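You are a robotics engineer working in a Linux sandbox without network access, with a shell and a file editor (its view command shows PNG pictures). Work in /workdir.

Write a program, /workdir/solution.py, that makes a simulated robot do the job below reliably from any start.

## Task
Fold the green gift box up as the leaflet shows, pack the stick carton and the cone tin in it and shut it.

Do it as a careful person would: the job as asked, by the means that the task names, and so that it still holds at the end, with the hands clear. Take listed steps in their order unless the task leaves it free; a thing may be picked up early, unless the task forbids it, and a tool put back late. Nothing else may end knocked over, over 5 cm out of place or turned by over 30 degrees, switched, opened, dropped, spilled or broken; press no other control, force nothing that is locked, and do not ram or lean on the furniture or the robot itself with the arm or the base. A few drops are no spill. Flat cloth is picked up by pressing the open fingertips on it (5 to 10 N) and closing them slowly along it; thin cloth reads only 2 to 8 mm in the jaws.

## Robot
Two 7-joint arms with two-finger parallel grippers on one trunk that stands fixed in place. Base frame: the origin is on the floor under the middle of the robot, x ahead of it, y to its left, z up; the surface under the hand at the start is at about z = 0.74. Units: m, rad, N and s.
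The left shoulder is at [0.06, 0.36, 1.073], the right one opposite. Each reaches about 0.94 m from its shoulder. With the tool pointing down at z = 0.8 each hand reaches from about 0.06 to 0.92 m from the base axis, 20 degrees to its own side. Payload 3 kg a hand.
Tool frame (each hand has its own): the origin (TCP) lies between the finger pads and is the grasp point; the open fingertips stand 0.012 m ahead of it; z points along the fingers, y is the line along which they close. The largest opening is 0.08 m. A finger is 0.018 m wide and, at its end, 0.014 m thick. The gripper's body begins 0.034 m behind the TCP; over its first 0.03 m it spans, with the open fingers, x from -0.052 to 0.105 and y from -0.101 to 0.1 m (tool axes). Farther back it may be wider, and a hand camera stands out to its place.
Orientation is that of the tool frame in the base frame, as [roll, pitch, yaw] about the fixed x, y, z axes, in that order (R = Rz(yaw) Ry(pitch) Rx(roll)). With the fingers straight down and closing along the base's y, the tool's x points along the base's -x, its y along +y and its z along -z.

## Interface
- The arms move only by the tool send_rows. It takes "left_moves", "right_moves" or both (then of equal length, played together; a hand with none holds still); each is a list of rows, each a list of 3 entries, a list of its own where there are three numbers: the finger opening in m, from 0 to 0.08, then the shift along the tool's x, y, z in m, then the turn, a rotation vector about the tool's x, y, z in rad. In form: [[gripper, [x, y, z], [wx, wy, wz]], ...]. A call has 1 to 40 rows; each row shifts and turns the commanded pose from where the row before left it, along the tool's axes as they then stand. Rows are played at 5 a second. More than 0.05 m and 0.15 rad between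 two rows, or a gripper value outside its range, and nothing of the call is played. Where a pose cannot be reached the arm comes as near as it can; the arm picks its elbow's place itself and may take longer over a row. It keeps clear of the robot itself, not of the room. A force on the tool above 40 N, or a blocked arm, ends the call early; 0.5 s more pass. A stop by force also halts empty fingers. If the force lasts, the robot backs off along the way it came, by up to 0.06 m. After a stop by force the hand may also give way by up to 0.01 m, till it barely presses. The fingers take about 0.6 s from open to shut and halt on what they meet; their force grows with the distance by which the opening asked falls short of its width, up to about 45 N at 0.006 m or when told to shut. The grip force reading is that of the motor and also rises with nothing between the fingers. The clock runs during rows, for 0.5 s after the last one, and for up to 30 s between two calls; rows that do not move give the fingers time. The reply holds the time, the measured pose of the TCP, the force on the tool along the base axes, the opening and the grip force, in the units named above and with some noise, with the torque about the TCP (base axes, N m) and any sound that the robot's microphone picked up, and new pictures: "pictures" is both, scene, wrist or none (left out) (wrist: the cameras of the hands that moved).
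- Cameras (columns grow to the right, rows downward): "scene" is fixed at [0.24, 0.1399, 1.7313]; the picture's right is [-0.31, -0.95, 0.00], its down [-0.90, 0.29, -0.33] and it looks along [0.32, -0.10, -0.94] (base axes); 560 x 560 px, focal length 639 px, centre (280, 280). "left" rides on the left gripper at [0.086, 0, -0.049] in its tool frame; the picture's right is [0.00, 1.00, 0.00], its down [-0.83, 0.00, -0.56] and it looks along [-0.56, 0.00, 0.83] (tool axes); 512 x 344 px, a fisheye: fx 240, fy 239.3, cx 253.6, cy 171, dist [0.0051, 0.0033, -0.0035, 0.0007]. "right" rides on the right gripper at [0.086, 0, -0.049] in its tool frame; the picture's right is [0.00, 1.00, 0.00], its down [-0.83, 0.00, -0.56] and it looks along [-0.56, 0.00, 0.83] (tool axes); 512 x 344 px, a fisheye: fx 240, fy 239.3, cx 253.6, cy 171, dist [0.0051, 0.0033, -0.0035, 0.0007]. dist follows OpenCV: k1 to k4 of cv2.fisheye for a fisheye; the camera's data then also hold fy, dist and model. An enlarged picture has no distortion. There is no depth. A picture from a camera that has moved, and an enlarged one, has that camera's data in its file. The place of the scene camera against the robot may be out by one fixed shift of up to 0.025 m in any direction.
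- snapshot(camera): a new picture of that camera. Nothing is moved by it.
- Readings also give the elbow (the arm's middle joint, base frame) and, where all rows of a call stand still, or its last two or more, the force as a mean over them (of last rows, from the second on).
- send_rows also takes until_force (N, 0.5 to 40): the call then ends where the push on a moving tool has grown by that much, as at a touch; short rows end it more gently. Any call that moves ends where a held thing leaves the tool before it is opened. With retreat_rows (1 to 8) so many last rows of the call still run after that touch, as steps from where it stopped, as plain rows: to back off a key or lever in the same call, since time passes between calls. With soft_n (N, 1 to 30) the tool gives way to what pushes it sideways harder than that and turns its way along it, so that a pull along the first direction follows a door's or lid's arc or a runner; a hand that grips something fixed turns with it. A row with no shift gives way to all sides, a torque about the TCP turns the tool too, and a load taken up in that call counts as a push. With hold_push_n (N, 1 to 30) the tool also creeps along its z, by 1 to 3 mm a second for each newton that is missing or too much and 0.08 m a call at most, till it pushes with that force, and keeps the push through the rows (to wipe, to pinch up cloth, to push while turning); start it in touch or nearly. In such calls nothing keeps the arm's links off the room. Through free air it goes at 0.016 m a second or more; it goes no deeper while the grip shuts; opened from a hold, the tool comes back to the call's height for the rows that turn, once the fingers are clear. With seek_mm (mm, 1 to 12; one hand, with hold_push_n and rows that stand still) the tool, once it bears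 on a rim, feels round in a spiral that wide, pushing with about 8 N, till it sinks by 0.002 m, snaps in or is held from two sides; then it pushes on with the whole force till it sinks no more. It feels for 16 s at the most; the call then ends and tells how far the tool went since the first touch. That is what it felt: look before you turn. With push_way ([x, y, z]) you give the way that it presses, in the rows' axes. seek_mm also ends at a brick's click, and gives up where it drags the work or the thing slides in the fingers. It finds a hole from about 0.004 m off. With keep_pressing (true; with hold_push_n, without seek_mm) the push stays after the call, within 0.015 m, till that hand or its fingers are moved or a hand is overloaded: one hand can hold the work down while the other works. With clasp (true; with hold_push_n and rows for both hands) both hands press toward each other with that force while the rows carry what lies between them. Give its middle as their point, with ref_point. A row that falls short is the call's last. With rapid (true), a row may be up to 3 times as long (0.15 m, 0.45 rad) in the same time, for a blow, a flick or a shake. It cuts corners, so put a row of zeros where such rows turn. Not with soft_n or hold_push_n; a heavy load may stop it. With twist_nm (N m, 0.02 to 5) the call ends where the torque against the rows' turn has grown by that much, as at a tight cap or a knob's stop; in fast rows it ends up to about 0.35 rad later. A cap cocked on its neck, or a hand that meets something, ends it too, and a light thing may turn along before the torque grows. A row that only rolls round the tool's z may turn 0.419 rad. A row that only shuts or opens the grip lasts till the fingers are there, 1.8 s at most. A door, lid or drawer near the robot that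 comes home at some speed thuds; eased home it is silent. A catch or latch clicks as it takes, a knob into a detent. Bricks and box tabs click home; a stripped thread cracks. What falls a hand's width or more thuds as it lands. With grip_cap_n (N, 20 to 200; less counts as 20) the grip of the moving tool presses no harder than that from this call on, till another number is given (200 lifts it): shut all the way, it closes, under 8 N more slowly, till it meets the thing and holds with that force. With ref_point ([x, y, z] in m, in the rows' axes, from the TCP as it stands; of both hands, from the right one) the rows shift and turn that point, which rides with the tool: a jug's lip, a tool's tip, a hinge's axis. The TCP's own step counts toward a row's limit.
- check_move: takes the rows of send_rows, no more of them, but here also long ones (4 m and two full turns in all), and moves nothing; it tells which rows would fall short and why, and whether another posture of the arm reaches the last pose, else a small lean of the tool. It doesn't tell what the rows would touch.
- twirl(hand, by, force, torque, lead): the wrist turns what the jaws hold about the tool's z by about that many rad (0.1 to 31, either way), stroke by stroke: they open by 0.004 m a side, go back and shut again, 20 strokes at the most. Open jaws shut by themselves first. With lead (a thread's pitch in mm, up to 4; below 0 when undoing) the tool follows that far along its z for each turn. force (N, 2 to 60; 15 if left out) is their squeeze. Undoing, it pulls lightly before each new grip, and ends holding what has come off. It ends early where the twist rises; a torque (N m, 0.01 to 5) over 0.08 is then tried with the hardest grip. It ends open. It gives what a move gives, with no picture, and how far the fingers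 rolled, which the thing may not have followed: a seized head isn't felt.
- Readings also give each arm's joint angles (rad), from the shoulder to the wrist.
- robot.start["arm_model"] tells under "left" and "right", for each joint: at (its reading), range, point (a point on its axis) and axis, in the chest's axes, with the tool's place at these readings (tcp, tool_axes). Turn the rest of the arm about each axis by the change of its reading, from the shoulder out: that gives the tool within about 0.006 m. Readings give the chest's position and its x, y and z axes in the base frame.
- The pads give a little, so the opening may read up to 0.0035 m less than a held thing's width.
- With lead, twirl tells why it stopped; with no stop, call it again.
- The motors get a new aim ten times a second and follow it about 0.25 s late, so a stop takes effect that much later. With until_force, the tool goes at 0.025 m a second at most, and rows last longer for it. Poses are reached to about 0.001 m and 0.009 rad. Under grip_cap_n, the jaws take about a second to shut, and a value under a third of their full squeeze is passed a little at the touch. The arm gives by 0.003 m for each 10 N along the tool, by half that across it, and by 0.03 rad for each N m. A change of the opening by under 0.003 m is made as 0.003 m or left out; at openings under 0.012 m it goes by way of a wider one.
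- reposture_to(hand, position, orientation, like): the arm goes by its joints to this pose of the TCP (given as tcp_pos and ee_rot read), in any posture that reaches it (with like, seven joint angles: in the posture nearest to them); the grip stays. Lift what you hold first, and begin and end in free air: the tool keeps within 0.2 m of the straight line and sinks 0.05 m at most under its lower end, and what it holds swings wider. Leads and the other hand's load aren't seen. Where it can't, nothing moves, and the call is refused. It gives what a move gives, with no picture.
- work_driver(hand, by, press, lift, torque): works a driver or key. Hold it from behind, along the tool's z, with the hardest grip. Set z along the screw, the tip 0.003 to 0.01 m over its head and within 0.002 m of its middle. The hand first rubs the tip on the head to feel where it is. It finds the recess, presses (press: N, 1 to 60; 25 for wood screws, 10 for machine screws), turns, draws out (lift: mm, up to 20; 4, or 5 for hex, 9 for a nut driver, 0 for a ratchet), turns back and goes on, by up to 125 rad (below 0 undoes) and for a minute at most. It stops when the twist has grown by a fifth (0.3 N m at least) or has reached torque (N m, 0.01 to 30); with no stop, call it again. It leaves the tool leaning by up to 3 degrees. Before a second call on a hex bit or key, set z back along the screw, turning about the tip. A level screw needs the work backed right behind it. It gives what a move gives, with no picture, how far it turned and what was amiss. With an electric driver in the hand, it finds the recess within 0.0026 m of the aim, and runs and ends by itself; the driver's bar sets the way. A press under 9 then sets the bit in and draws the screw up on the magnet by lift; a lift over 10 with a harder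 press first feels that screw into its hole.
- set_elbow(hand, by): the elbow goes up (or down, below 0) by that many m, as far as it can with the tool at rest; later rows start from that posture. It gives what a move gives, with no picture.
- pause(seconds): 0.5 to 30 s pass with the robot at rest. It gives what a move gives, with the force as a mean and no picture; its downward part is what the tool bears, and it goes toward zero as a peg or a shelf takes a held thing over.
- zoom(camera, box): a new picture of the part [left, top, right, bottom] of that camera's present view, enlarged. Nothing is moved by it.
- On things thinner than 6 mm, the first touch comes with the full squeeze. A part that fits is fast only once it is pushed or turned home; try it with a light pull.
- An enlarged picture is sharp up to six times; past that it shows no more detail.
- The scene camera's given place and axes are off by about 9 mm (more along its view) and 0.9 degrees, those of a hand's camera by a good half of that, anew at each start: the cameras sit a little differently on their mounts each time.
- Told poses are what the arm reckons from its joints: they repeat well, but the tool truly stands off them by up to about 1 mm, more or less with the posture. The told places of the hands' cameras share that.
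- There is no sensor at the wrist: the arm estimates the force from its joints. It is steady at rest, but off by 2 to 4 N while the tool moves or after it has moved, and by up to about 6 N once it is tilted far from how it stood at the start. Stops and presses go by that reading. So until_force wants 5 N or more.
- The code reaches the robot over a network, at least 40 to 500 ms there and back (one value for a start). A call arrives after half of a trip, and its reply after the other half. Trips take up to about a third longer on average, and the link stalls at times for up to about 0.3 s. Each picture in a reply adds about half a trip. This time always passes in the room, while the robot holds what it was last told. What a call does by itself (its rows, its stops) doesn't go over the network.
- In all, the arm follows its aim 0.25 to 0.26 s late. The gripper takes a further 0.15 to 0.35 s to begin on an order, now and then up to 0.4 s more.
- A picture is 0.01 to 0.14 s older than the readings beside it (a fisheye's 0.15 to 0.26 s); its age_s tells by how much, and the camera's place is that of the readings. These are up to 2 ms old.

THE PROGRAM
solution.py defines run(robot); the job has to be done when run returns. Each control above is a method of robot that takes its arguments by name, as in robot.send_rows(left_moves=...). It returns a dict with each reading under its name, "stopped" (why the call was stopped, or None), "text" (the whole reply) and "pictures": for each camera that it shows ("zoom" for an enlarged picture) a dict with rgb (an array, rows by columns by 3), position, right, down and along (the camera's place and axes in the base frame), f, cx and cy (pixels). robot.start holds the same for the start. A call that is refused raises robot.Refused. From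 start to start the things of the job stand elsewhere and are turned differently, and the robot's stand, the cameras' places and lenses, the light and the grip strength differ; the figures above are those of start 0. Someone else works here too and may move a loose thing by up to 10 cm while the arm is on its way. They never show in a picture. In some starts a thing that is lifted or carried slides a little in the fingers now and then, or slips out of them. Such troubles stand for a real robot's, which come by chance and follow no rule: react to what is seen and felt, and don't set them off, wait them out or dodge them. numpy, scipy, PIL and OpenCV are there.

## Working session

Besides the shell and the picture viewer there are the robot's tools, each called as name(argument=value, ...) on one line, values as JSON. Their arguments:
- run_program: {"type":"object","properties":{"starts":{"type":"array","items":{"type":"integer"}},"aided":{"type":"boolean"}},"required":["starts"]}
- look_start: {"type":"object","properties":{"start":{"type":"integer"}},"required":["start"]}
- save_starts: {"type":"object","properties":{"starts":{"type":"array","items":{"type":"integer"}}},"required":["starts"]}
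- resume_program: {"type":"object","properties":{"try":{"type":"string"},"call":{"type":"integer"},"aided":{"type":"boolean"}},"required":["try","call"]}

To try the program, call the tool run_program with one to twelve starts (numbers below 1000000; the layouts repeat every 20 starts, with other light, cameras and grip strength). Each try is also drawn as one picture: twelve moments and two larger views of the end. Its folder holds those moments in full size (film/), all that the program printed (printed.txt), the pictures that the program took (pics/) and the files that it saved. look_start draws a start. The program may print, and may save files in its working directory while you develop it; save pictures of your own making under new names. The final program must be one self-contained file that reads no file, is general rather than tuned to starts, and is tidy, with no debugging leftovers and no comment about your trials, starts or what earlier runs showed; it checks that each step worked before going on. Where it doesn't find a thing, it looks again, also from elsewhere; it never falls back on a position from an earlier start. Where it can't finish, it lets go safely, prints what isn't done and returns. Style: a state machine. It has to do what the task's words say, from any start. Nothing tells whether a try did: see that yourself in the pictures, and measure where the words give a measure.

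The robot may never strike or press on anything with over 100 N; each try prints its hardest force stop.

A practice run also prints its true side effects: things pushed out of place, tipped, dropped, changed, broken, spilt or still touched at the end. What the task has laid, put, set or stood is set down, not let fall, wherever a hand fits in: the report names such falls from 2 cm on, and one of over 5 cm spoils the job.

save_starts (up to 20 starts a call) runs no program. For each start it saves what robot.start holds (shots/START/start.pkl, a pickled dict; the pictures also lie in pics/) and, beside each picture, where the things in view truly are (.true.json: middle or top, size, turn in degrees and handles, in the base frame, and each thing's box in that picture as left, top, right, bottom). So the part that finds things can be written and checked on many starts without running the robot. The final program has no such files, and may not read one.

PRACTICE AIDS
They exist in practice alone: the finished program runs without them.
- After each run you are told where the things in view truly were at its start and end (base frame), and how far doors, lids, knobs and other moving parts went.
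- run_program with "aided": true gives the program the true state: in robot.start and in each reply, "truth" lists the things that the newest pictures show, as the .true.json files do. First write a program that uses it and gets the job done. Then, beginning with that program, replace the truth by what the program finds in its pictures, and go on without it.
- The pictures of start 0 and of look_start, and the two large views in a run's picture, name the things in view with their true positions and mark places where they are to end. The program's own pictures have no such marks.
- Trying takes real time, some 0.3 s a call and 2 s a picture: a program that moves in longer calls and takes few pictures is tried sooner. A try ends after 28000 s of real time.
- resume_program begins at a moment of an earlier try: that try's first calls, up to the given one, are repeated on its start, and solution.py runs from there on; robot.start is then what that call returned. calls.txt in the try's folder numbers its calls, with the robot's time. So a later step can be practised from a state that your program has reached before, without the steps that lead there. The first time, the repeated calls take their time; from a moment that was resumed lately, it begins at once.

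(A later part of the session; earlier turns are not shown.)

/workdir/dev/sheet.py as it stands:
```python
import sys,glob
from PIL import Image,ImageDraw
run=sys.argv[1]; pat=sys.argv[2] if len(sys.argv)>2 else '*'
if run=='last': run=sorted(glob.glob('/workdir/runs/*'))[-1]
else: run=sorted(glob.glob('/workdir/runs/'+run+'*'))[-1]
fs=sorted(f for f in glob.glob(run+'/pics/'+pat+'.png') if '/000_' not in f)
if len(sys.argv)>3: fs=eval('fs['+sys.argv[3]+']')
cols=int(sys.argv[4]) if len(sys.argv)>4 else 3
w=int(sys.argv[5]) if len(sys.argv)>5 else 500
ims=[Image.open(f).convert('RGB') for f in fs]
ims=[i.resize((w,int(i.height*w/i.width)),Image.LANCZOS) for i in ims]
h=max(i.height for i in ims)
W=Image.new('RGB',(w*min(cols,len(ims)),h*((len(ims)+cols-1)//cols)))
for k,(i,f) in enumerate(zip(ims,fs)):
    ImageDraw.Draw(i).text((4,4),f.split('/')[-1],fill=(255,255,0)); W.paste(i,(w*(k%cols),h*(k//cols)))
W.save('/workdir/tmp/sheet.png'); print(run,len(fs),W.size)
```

run_program(starts=[2,7,16], aided=true)

```text
start 2: the program ran to its end; ended at 60 s after 22 calls; force stops 2, the hardest at 40 N; side effects: none; picture: runs/079_start2/film.png
truly, at the start (base frame, m): green gift box middle [0.5, 0.033, 0.741], turned 140.0 degrees; stick carton middle [0.448, 0.418, 0.749], turned -41.0 degrees; green gift box inside top [0.497, 0.03, 0.743], turned 140.0 degrees; cone tin middle [0.503, -0.359, 0.749], turned 111.0 degrees; green gift box left lid wing middle [0.48, -0.176, 0.741], turned to 0.0 degrees (shut 90.0, open 0.0); green gift box left back ear middle [0.544, -0.116, 0.741], turned to 0.0 degrees (shut 90.0, open 0.0); green gift box left inner wall middle [0.658, -0.099, 0.741], turned to 0.0 degrees (shut 90.0, open 0.0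); green gift box left wall top middle [0.632, -0.078, 0.741], turned to 0.0 degrees (shut 90.0, open 0.0); green gift box left outer wall middle [0.606, -0.056, 0.741], turned to -0.0 degrees (shut 90.0, open 0.0); green gift box right front ear middle [0.455, 0.183, 0.741], turned to -0.0 degrees (shut 90.0, open 0.0); green gift box front wall middle [0.556, 0.1, 0.741], turned to 0.0 degrees (shut 90.0, open 0.0); leaflet middle [0.832, 0.093, 0.873], turned -90.0 degrees; green gift box lid middle [0.389, -0.099, 0.741], turned to -0.0 degrees (shut 90.0, open 0.0); green gift box back wall middle [0.444, -0.033, 0.741], turned to -0.0 degrees (shut 90.0, open 0.0); green gift box tuck flap middle [0.337, -0.161, 0.741], turned to -0.0 degrees (shut 90.0, open 0.0); green gift box left front ear middle [0.655, 0.016, 0.741], turned to -0.0 degrees (shut 90.0, open 0.0)
truly, at the end (base frame, m): green gift box middle [0.493, 0.039, 0.742], turned 147.0 degrees; stick carton middle [0.448, 0.418, 0.749], turned -41.0 degrees; green gift box inside top [0.49, 0.035, 0.743], turned 147.0 degrees; cone tin middle [0.503, -0.359, 0.749], turned 111.0 degrees; green gift box back wall middle [0.445, -0.034, 0.742], turned to -0.0 degrees (shut 90.0, open 0.0); green gift box lid middle [0.398, -0.106, 0.742], turned to 0.0 degrees (shut 90.0, open 0.0); green gift box left back ear middle [0.555, -0.104, 0.742], turned to 0.1 degrees (shut 90.0, open 0.0); green gift box right back ear middle [0.337, 0.038, 0.742], turned to 0.1 degrees (shut 90.0, open 0.0); green gift box left outer wall middle [0.609, -0.037, 0.742], turned to 0.0 degrees (shut 90.0, open 0.0); green gift box front wall middle [0.54, 0.111, 0.742], turned to 0.1 degrees (shut 90.0, open 0.0); green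 gift box left lid wing middle [0.498, -0.172, 0.742], turned to 0.1 degrees (shut 90.0, open 0.0); green gift box right outer wall middle [0.376, 0.114, 0.742], turned to 0.0 degrees (shut 90.0, open 0.0); green gift box right lid wing middle [0.298, -0.041, 0.742], turned to 0.2 degrees (shut 90.0, open 0.0); green gift box left wall top middle [0.637, -0.056, 0.742], turned to -0.0 degrees (shut 90.0, open 0.0); green gift box tuck flap middle [0.354, -0.174, 0.742], turned to -0.0 degrees (shut 90.0, open 0.0); green gift box right wall top middle [0.348, 0.133, 0.742], turned to -0.0 degrees (shut 90.0, open 0.0)
truly, parts that move: green gift box left lid wing turns from 90 (shut) to 0 (open) degrees: 0 at the start, 0 to 0.1 on the way, 0.1 at the end; green gift box left back ear turns from 90 (shut) to 0 (open) degrees: 0 at the start, 0 to 0.1 on the way, 0.1 at the end; green gift box left inner wall turns from 90 (shut) to 0 (open) degrees: 0 at the start, 0 to 0 on the way, 0 at the end; green gift box left wall top turns from 90 (shut) to 0 (open) degrees: 0 at the start, 0 to 0 on the way, -0 at the end; green gift box left outer wall turns from 90 (shut) to 0 (open) degrees: -0 at the start, -0 to -0 on the way, 0 at the end; green gift box right front ear turns from 90 (shut) to 0 (open) degrees: -0 at the start, -0 to -0 on the way, -0 at the end; green gift box front wall turns from 90 (shut) to 0 (open) degrees: 0 at the start, 0 to 0.1 on the way, 0.1 at the end; green gift box lid turns from 90 (shut) to 0 (open) degrees: -0 at the start, -0 to -0 on the way, 0 at the end

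start 7: the program ran to its end; ended at 50 s after 22 calls; force stops 2, the hardest at 40 N; side effects: none; picture: runs/079_start7/film.png
truly, at the start (base frame, m): green gift box middle [0.546, -0.105, 0.741], turned -77.0 degrees; stick carton middle [0.551, 0.315, 0.749], turned 63.0 degrees; green gift box inside top [0.55, -0.105, 0.743], turned -77.0 degrees; cone tin middle [0.494, -0.349, 0.749], turned 19.0 degrees; green gift box right front ear middle [0.49, -0.251, 0.741], turned to -0.0 degrees (shut 90.0, open 0.0); green gift box right outer wall middle [0.576, -0.241, 0.741], turned to 0.0 degrees (shut 90.0, open 0.0); green gift box right wall top middle [0.583, -0.274, 0.741], turned to 0.0 degrees (shut 90.0, open 0.0); green gift box right inner wall middle [0.59, -0.307, 0.741], turned to 0.0 degrees (shut 90.0, open 0.0); green gift box front wall middle [0.461, -0.124, 0.741], turned to 0.0 degrees (shut 90.0, open 0.0); green gift box left inner wall middle [0.501, 0.096, 0.741], turned to 0.0 degrees (shut 90.0, open 0.0); green gift box left wall top middle [0.508, 0.063, 0.741], turned to 0.0 degrees (shut 90.0, open 0.0); green gift box right back ear middle [0.658, -0.214, 0.741], turned to 0.0 degrees (shut 90.0, open 0.0); green gift box left outer wall middle [0.516, 0.03, 0.741], turned to -0.0 degrees (shut 90.0, open 0.0); green gift box left back ear middle [0.601, 0.04, 0.741], turned to 0.0 degrees (shut 90.0, open 0.0); green gift box left front ear middle [0.434, 0.003, 0.741], turned to -0.0 degrees (shut 90.0, open 0.0); green gift box back wall middle [0.631, -0.087, 0.741], turned to -0.0 degrees (shut 90.0, open 0.0)
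truly, at the end (base frame, m): green gift box middle [0.547, -0.071, 0.742], turned -79.0 degrees; stick carton middle [0.551, 0.315, 0.749], turned 63.0 degrees; green gift box inside top [0.551, -0.07, 0.743], turned -79.0 degrees; cone tin middle [0.494, -0.349, 0.749], turned 19.0 degrees; green gift box back wall middle [0.633, -0.055, 0.742], turned to -0.0 degrees (shut 90.0, open 0.0); green gift box left back ear middle [0.608, 0.073, 0.742], turned to 0.2 degrees (shut 90.0, open 0.0); green gift box lid middle [0.717, -0.039, 0.742], turned to 0.0 degrees (shut 90.0, open 0.0); green gift box left outer wall middle [0.522, 0.066, 0.742], turned to 0.0 degrees (shut 90.0, open 0.0); green gift box left lid wing middle [0.695, 0.078, 0.742], turned to 0.2 degrees (shut 90.0, open 0.0); green gift box left wall top middle [0.515, 0.099, 0.742], turned to -0.0 degrees (shut 90.0, open 0.0); green gift box front wall middle [0.462, -0.087, 0.742], turned to 0.2 degrees (shut 90.0, open 0.0); green gift box right back ear middle [0.655, -0.183, 0.742], turned to 0.1 degrees (shut 90.0, open 0.0); green gift box left front ear middle [0.439, 0.041, 0.742], turned to 0.2 degrees (shut 90.0, open 0.0); green gift box left inner wall middle [0.509, 0.132, 0.742], turned to -0.0 degrees (shut 90.0, open 0.0); green gift box right outer wall middle [0.573, -0.207, 0.742], turned to 0.1 degrees (shut 90.0, open 0.0); green gift box right lid wing middle [0.739, -0.156, 0.742], turned to 0.1 degrees (shut 90.0, open 0.0)
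truly, parts that move: green gift box right front ear turns from 90 (shut) to 0 (open) degrees: -0 at the start, -0 to -0 on the way, -0 at the end; green gift box right outer wall turns from 90 (shut) to 0 (open) degrees: 0 at the start, 0 to 0.1 on the way, 0.1 at the end; green gift box right wall top turns from 90 (shut) to 0 (open) degrees: 0 at the start, 0 to 0 on the way, -0 at the end; green gift box right inner wall turns from 90 (shut) to 0 (open) degrees: 0 at the start, 0 to 0 on the way, 0 at the end; green gift box front wall turns from 90 (shut) to 0 (open) degrees: 0 at the start, 0 to 0.2 on the way, 0.2 at the end; green gift box left inner wall turns from 90 (shut) to 0 (open) degrees: 0 at the start, 0 to 0 on the way, -0 at the end; green gift box left wall top turns from 90 (shut) to 0 (open) degrees: 0 at the start, 0 to 0 on the way, -0 at the end; green gift box right back ear turns from 90 (shut) to 0 (open) degrees: 0 at the start, 0 to 0.1 on the way, 0.1 at the end

start 16: the program ran to its end; ended at 61 s after 22 calls; force stops 0; side effects: none; picture: runs/079_start16/film.png
truly, at the start (base frame, m): green gift box middle [0.51, -0.069, 0.741], turned 120.0 degrees; stick carton middle [0.38, 0.267, 0.749], turned 148.0 degrees; green gift box inside top [0.506, -0.071, 0.743], turned 120.0 degrees; cone tin middle [0.474, -0.43, 0.749], turned 76.0 degrees; green gift box left inner wall middle [0.613, -0.247, 0.741], turned to 0.0 degrees (shut 90.0, open 0.0); green gift box left wall top middle [0.597, -0.219, 0.741], turned to 0.0 degrees (shut 90.0, open 0.0); green gift box left back ear middle [0.501, -0.225, 0.741], turned to 0.0 degrees (shut 90.0, open 0.0); green gift box left outer wall middle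 [0.58, -0.189, 0.741], turned to -0.0 degrees (shut 90.0, open 0.0); green gift box left lid wing middle [0.42, -0.259, 0.741], turned to 0.0 degrees (shut 90.0, open 0.0); green gift box right front ear middle [0.519, 0.086, 0.741], turned to -0.0 degrees (shut 90.0, open 0.0); green gift box left front ear middle [0.649, -0.139, 0.741], turned to -0.0 degrees (shut 90.0, open 0.0); green gift box right wall top middle [0.423, 0.08, 0.741], turned to 0.0 degrees (shut 90.0, open 0.0); green gift box right outer wall middle [0.44, 0.051, 0.741], turned to -0.0 degrees (shut 90.0, open 0.0); green gift box right inner wall middle [0.406, 0.109, 0.741], turned to 0.0 degrees (shut 90.0, open 0.0); green gift box front wall middle [0.585, -0.026, 0.741], turned to 0.0 degrees (shut 90.0, open 0.0); leaflet middle [0.812, -0.119, 0.873], turned -89.0 degrees
truly, at the end (base frame, m): green gift box middle [0.483, -0.011, 0.741], turned 139.0 degrees; stick carton middle [0.38, 0.267, 0.749], turned 148.0 degrees; green gift box inside top [0.481, -0.014, 0.743], turned 139.0 degrees; cone tin middle [0.474, -0.43, 0.749], turned 76.0 degrees; green gift box back wall middle [0.426, -0.077, 0.741], turned to -0.0 degrees (shut 90.0, open 0.0); green gift box front wall middle [0.54, 0.055, 0.742], turned to 0.2 degrees (shut 90.0, open 0.0); green gift box right outer wall middle [0.378, 0.08, 0.742], turned to 0.0 degrees (shut 90.0, open 0.0); green gift box right back ear middle [0.329, 0.009, 0.742], turned to 0.1 degrees (shut 90.0, open 0.0); green gift box lid middle [0.371, -0.142, 0.742], turned to 0.0 degrees (shut 90.0, open 0.0); green gift box left outer wall middle [0.589, -0.101, 0.742], turned to 0.0 degrees (shut 90.0, open 0.0); green gift box left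 back ear middle [0.526, -0.16, 0.742], turned to 0.1 degrees (shut 90.0, open 0.0); green gift box right front ear middle [0.441, 0.139, 0.742], turned to 0.0 degrees (shut 90.0, open 0.0); green gift box right wall top middle [0.352, 0.102, 0.742], turned to -0.0 degrees (shut 90.0, open 0.0); green gift box left front ear middle [0.638, -0.03, 0.742], turned to 0.0 degrees (shut 90.0, open 0.0); green gift box right lid wing middle [0.28, -0.064, 0.742], turned to 0.1 degrees (shut 90.0, open 0.0); green gift box left wall top middle [0.614, -0.123, 0.742], turned to 0.0 degrees (shut 90.0, open 0.0)
truly, parts that move: green gift box left inner wall turns from 90 (shut) to 0 (open) degrees: 0 at the start, 0 to 0 on the way, 0 at the end; green gift box left wall top turns from 90 (shut) to 0 (open) degrees: 0 at the start, 0 to 0 on the way, 0 at the end; green gift box left back ear turns from 90 (shut) to 0 (open) degrees: 0 at the start, 0 to 0.1 on the way, 0.1 at the end; green gift box left outer wall turns from 90 (shut) to 0 (open) degrees: -0 at the start, -0 to -0 on the way, 0 at the end; green gift box left lid wing turns from 90 (shut) to 0 (open) degrees: 0 at the start, 0 to 0.1 on the way, 0.1 at the end; green gift box right front ear turns from 90 (shut) to 0 (open) degrees: -0 at the start, -0 to -0 on the way, 0 at the end; green gift box left front ear turns from 90 (shut) to 0 (open) degrees: -0 at the start, -0 to -0 on the way, 0 at the end; green gift box right wall top turns from 90 (shut) to 0 (open) degrees: 0 at the start, 0 to 0 on the way, -0 at the end
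```

```bash
cd /workdir; for d in $(ls -d runs/* | tail -3); do echo $d; cat $d/log.txt; done; python3 dev/sheet.py last '*t' : 4 480
```

```text
runs/079_start16
[ 0.5098 -0.0693  0.74  ] 120.17281224617643
   J l el [0.03 0.36 1.4 ] [ 0.3 -0.3  0.1  2.5  0.1  1.3  0.3] r el [ 0.03 -0.36  1.4 ] [ 0.2 -0.4  0.1  2.5  0.1  1.3  0.3]
   J l el [0.19 0.25 1.35] [ 0.6  0.3  0.3  2.  -0.3  1.  -0.6] r el [-0.02 -0.39  1.39] [ 0.1 -0.5 -0.2  2.8 -0.1  0.9 -0.7]
   J l el [0.22 0.25 1.33] [ 0.4  0.4  0.4  2.  -0.5  0.7 -1.8] r el [-0.02 -0.39  1.39] [ 0.1 -0.5 -0.2  2.8 -0.1  0.9 -0.7]
   J l el [0.19 0.23 1.34] [0.7 0.4 0.1 2.  0.1 1.  0.8] r el [-0.02 -0.39  1.39] [ 0.1 -0.5 -0.2  2.8 -0.1  0.9 -0.7]
   J l el [-0.02  0.41  1.38] [ 0.3 -0.5 -0.4  2.8 -0.2  0.9 -0.6] r el [ 0.11 -0.33  1.39] [ 0.5 -0.1  0.1  2.5 -0.2  0.9 -0.9]
   J l el [-0.02  0.41  1.38] [ 0.3 -0.5 -0.4  2.8 -0.2  0.9 -0.6] r el [ 0.15 -0.31  1.38] [ 0.4  0.1  0.1  2.5 -0.3  0.4 -2.2]
   J l el [-0.02  0.41  1.38] [ 0.3 -0.5 -0.4  2.8 -0.2  0.9 -0.6] r el [ 0.13 -0.31  1.39] [0.5 0.  0.1 2.4 0.2 0.9 0.5]
[pressed] t=36.6 l: e=[-0.8 -0.1  4.1] a=0.0 F=[-2.1  0.5  7.8] w=80.0 r: e=[-0.9 -0.1 -0.5] a=0.2 F=[-2.1 -1.3 -0.7] w=80.0 ey=-0.41
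[slid] t=43.2 l: e=[ 1.2 -1.   4.1] a=0.3 F=[ 2.2 -3.3  7.8] w=80.0 r: e=[-0.7 -0.1 -0.6] a=0.2 F=[-2.2 -0.7 -0.5] w=80.0 ey=-0.41
err [14.0334 96.4521  0.    ] 221.41087036612845
[pressed] t=52.1 l: e=[-0.5 -0.4  3.8] a=0.0 F=[-2.2  1.   9.3] w=80.0 r: e=[-0.9 -0.1 -0.5] a=0.2 F=[-2.6 -0.7 -0.5] w=80.0 ey=-0.41
[slid] t=58.3 l: e=[ 1.1 -0.8  3.9] a=0.2 F=[ 1.7 -2.4  9.9] w=79.6 r: e=[-0.9 -0.2 -0.6] a=0.2 F=[-2.7 -0.1 -1.5] w=80.0 ey=-0.41
err [-9.285  85.3135  0.    ] 229.3358142022381
runs/079_start2
[0.4999 0.0334 0.74  ] 140.0894720305152
   J l el [0.03 0.36 1.4 ] [ 0.2 -0.4  0.1  2.5  0.1  1.3  0.3] r el [ 0.02 -0.36  1.4 ] [ 0.2 -0.4  0.1  2.5  0.1  1.3  0.3]
   J l el [0.16 0.29 1.38] [ 0.4  0.1  0.3  2.2 -0.2  1.  -0.7] r el [-0.02 -0.39  1.39] [ 0.1 -0.5 -0.2  2.7 -0.1  0.9 -0.7]
   J l el [0.2  0.28 1.36] [ 0.3  0.3  0.4  2.2 -0.4  0.6 -1.9] r el [-0.02 -0.38  1.39] [ 0.1 -0.5 -0.2  2.7 -0.1  0.9 -0.7]
   J l el [0.17 0.27 1.37] [0.6 0.2 0.2 2.2 0.1 0.9 0.7] r el [-0.02 -0.39  1.39] [ 0.1 -0.5 -0.2  2.7 -0.1  0.9 -0.7]
   J l el [-0.02  0.4   1.39] [ 0.2 -0.5 -0.3  2.8 -0.2  0.9 -0.6] r el [ 0.15 -0.3   1.38] [ 0.5  0.1  0.2  2.3 -0.2  0.9 -0.8]
   J l el [-0.02  0.4   1.39] [ 0.2 -0.5 -0.3  2.8 -0.2  0.9 -0.6] r el [ 0.18 -0.28  1.37] [ 0.4  0.2  0.3  2.3 -0.4  0.5 -2. ]
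   J l el [-0.02  0.4   1.39] [ 0.2 -0.5 -0.3  2.8 -0.2  0.9 -0.6] r el [ 0.16 -0.28  1.37] [0.6 0.2 0.1 2.3 0.2 0.9 0.6]
[pressed] t=39.3 l: e=[-0.5  0.2  4.2] a=0.2 F=[-2.8  3.2  9.6] w=80.0 r: e=[-0.5  0.6  0.2] a=0.3 F=[0.  1.1 1. ] w=80.0 ey=-0.41
NOTE stopped in row 6 (left hand): the force on the tool passed its limit at 40 N (the readings are from after the stop); the commanded pose is now the measured one // stopped in row 6 (left hand): the force on the tool passed its limit at 40 N (the readings are from after the stop); the commanded pose is now the measured one
[slid] t=41.2 l: e=[0. 0. 0.] a=0.0 F=[-1.4  1.2  0.6] w=79.9 r: e=[0. 0. 0.] a=0.0 F=[0.4 1.1 1. ] w=80.0 ey=-0.41
err [-56.1883  96.5557   0.    ] 231.9119760825214
[pressed] t=52.6 l: e=[0.8 0.  3.8] a=0.0 F=[-3.1  3.7  9. ] w=80.0 r: e=[-0.2  0.1  0.1] a=0.0 F=[-0.7  0.8 -0.8] w=80.0 ey=-0.41
NOTE stopped in row 16 (left hand): the force on the tool passed its limit at 40 N (the readings are from after the stop); the commanded pose is now the measured one // stopped in row 16 (left hand): the force on the tool passed its limit at 40 N (the readings are from after the stop); the commanded pose is now the measured one
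[slid] t=56.5 l: e=[0. 0. 0.] a=0.0 F=[-1.5  2.3  0.8] w=80.0 r: e=[0. 0. 0.] a=0.0 F=[-0.1  0.3 -0.4] w=80.0 ey=-0.41
err [-58.5582  91.3125   0.    ] 236.85234182527944
runs/079_start7
[ 0.5459 -0.1054  0.74  ] -77.44134189023708
   J l el [0.03 0.36 1.4 ] [ 0.3 -0.3  0.1  2.5  0.1  1.3  0.3] r el [ 0.03 -0.35  1.4 ] [ 0.2 -0.4  0.2  2.5  0.2  1.3  0.3]
   J l el [0.27 0.23 1.29] [ 0.5  0.6  0.2  1.5 -0.3  1.2 -0.7] r el [-0.02 -0.38  1.39] [ 0.1 -0.5 -0.2  2.8 -0.1  0.9 -0.7]
   J l el [0.3  0.24 1.26] [ 0.3  0.7  0.4  1.5 -0.6  0.9 -2. ] r el [-0.02 -0.38  1.39] [ 0.1 -0.5 -0.2  2.8 -0.1  0.9 -0.7]
   J l el [0.26 0.2  1.28] [0.6 0.6 0.1 1.5 0.1 1.2 0.7] r el [-0.02 -0.38  1.39] [ 0.1 -0.5 -0.2  2.8 -0.1  0.9 -0.7]
   J l el [-0.02  0.4   1.39] [ 0.2 -0.5 -0.3  2.8 -0.2  0.9 -0.6] r el [ 0.22 -0.3   1.35] [ 0.4  0.3  0.1  2.  -0.3  1.  -1. ]
   J l el [-0.02  0.4   1.39] [ 0.2 -0.5 -0.3  2.8 -0.2  0.9 -0.6] r el [ 0.25 -0.3   1.33] [ 0.2  0.4  0.3  2.  -0.4  0.6 -2.3]
   J l el [-0.02  0.4   1.39] [ 0.2 -0.5 -0.3  2.8 -0.2  0.9 -0.6] r el [ 0.23 -0.27  1.34] [ 0.5  0.4 -0.1  2.   0.1  1.   0.4]
[pressed] t=38.9 l: e=[-0.2 -0.7  4.1] a=0.5 F=[-2.2  0.4  8.1] w=80.0 r: e=[ 0.4  1.  -0.5] a=0.3 F=[-0.8  2.1 -0.5] w=80.0 ey=-0.41
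NOTE stopped in row 3 (left hand): the force on the tool passed its limit at 40 N (the readings are from after the stop); the commanded pose is now the measured one // stopped in row 3 (left hand): the force on the tool passed its limit at 40 N (the readings are from after the stop); the commanded pose is now the measured one
[slid] t=40.2 l: e=[0. 0. 0.] a=0.0 F=[-1.3 -1.   2.3] w=80.0 r: e=[0. 0. 0.] a=0.0 F=[ 0.   2.1 -1.1] w=80.0 ey=-0.41
err [70.7523  1.3517  0.    ] 11.640216671176887
[pressed] t=46.0 l: e=[ 0.  -0.8  4. ] a=0.2 F=[-3.3  0.6  8.4] w=80.0 r: e=[-0.3 -0.1  0.1] a=0.0 F=[ 0.6  1.8 -0.8] w=80.0 ey=-0.41
NOTE stopped in row 4 (left hand): the force on the tool passed its limit at 40 N (the readings are from after the stop); the commanded pose is now the measured one // stopped in row 4 (left hand): the force on the tool passed its limit at 40 N (the readings are from after the stop); the commanded pose is now the measured one
[slid] t=47.4 l: e=[0. 0. 0.] a=0.0 F=[-0.8 -1.2  0.7] w=80.0 r: e=[0. 0. 0.] a=0.0 F=[-0.2  1.6 -0.4] w=80.0 ey=-0.41
err [50.6584  2.7901  0.    ] 10.613215386520935
/workdir/runs/079_start7 10 (1920, 966)
```

View /workdir/tmp/sheet.png

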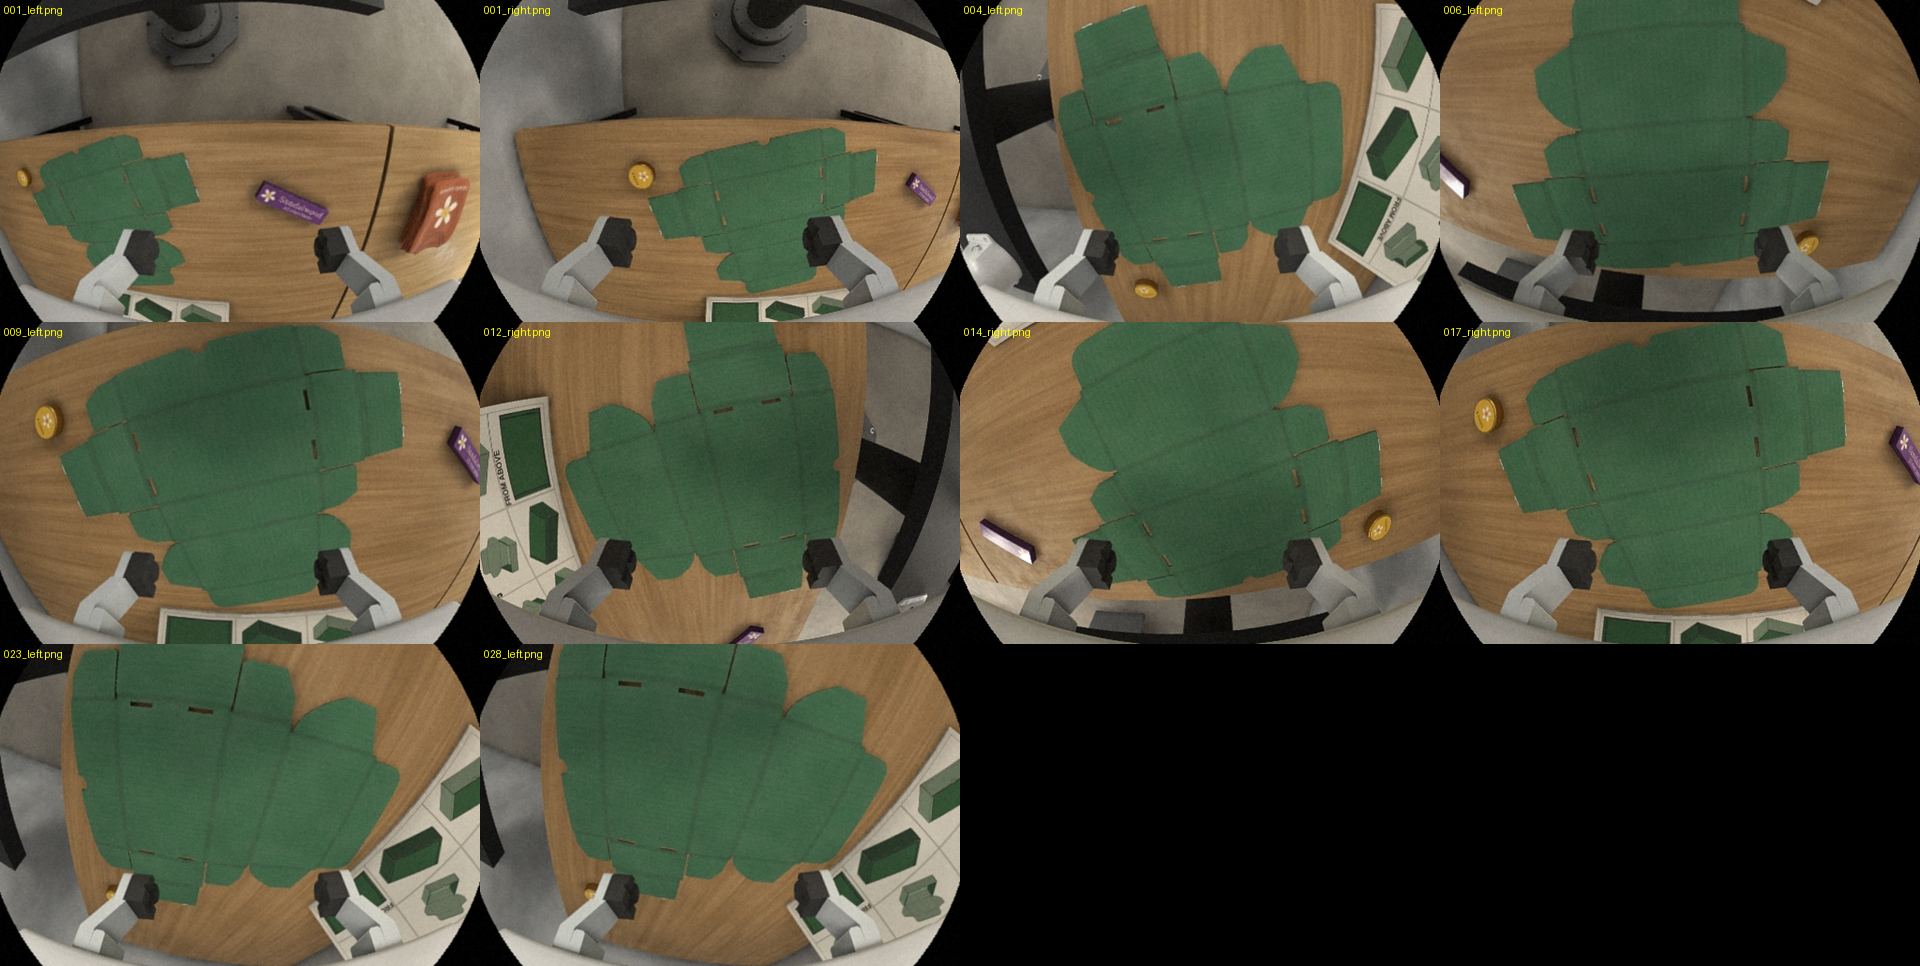

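```bash
cd /workdir; ls runs/079_start7/pics; cat runs/079_start7/pics/001_left.json; cat runs/079_start7/pics/000_scene.json; grep -h "table\]" -A1 runs/0[45]*/log.txt | head
```

```text
000_left.json
000_left.png
000_right.json
000_right.png
000_scene.json
000_scene.png
001_left.json
001_left.png
001_right.json
001_right.png
004_left.json
004_left.png
006_left.json
006_left.png
009_left.json
009_left.png
012_right.json
012_right.png
014_right.json
014_right.png
017_right.json
017_right.png
023_left.json
023_left.png
028_left.json
028_left.png
{"position": [0.3328, 0.2108, 1.1121], "right": [0.0009, 1.0, -0.004], "down": [0.9443, 0.0004, 0.3289], "along": [0.3289, -0.004, -0.9443], "f": 240.0, "cx": 253.6, "cy": 171.0, "fy": 239.3, "dist": [0.0051, 0.0033, -0.0035, 0.0007], "model": "fisheye", "age_s": 0.212}{"position": [0.3445, 0.6646, 1.4586], "right": [-0.9549, -0.2969, 0.0], "down": [-0.2104, 0.6766, -0.7057], "along": [0.2095, -0.6738, -0.7086], "f": 578.8, "cx": 280.0, "cy": 280.0, "age_s": 0.135}[table] t=21.6 l: e=[0.2 0.4 1.7] a=0.3 F=[ 0.9 -0.6  2.8] w=0.0 r: e=[0.3 0.1 1.9] a=0.2 F=[-0.5 -1.2  5.9] w=0.0 ey=-0.27
{'left': np.float64(0.20003921923106294), 'right': np.float64(0.4000561073795872)}
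--
[table] t=21.7 l: e=[ 0.  -0.1  1.6] a=0.2 F=[0.  1.7 2.7] w=0.0 r: e=[-0.1  0.1  1.9] a=0.0 F=[-1.  -1.1  5.4] w=0.0 ey=-0.27
{'left': np.float64(0.10003921923107395), 'right': np.float64(0.40000210742952014)}
```

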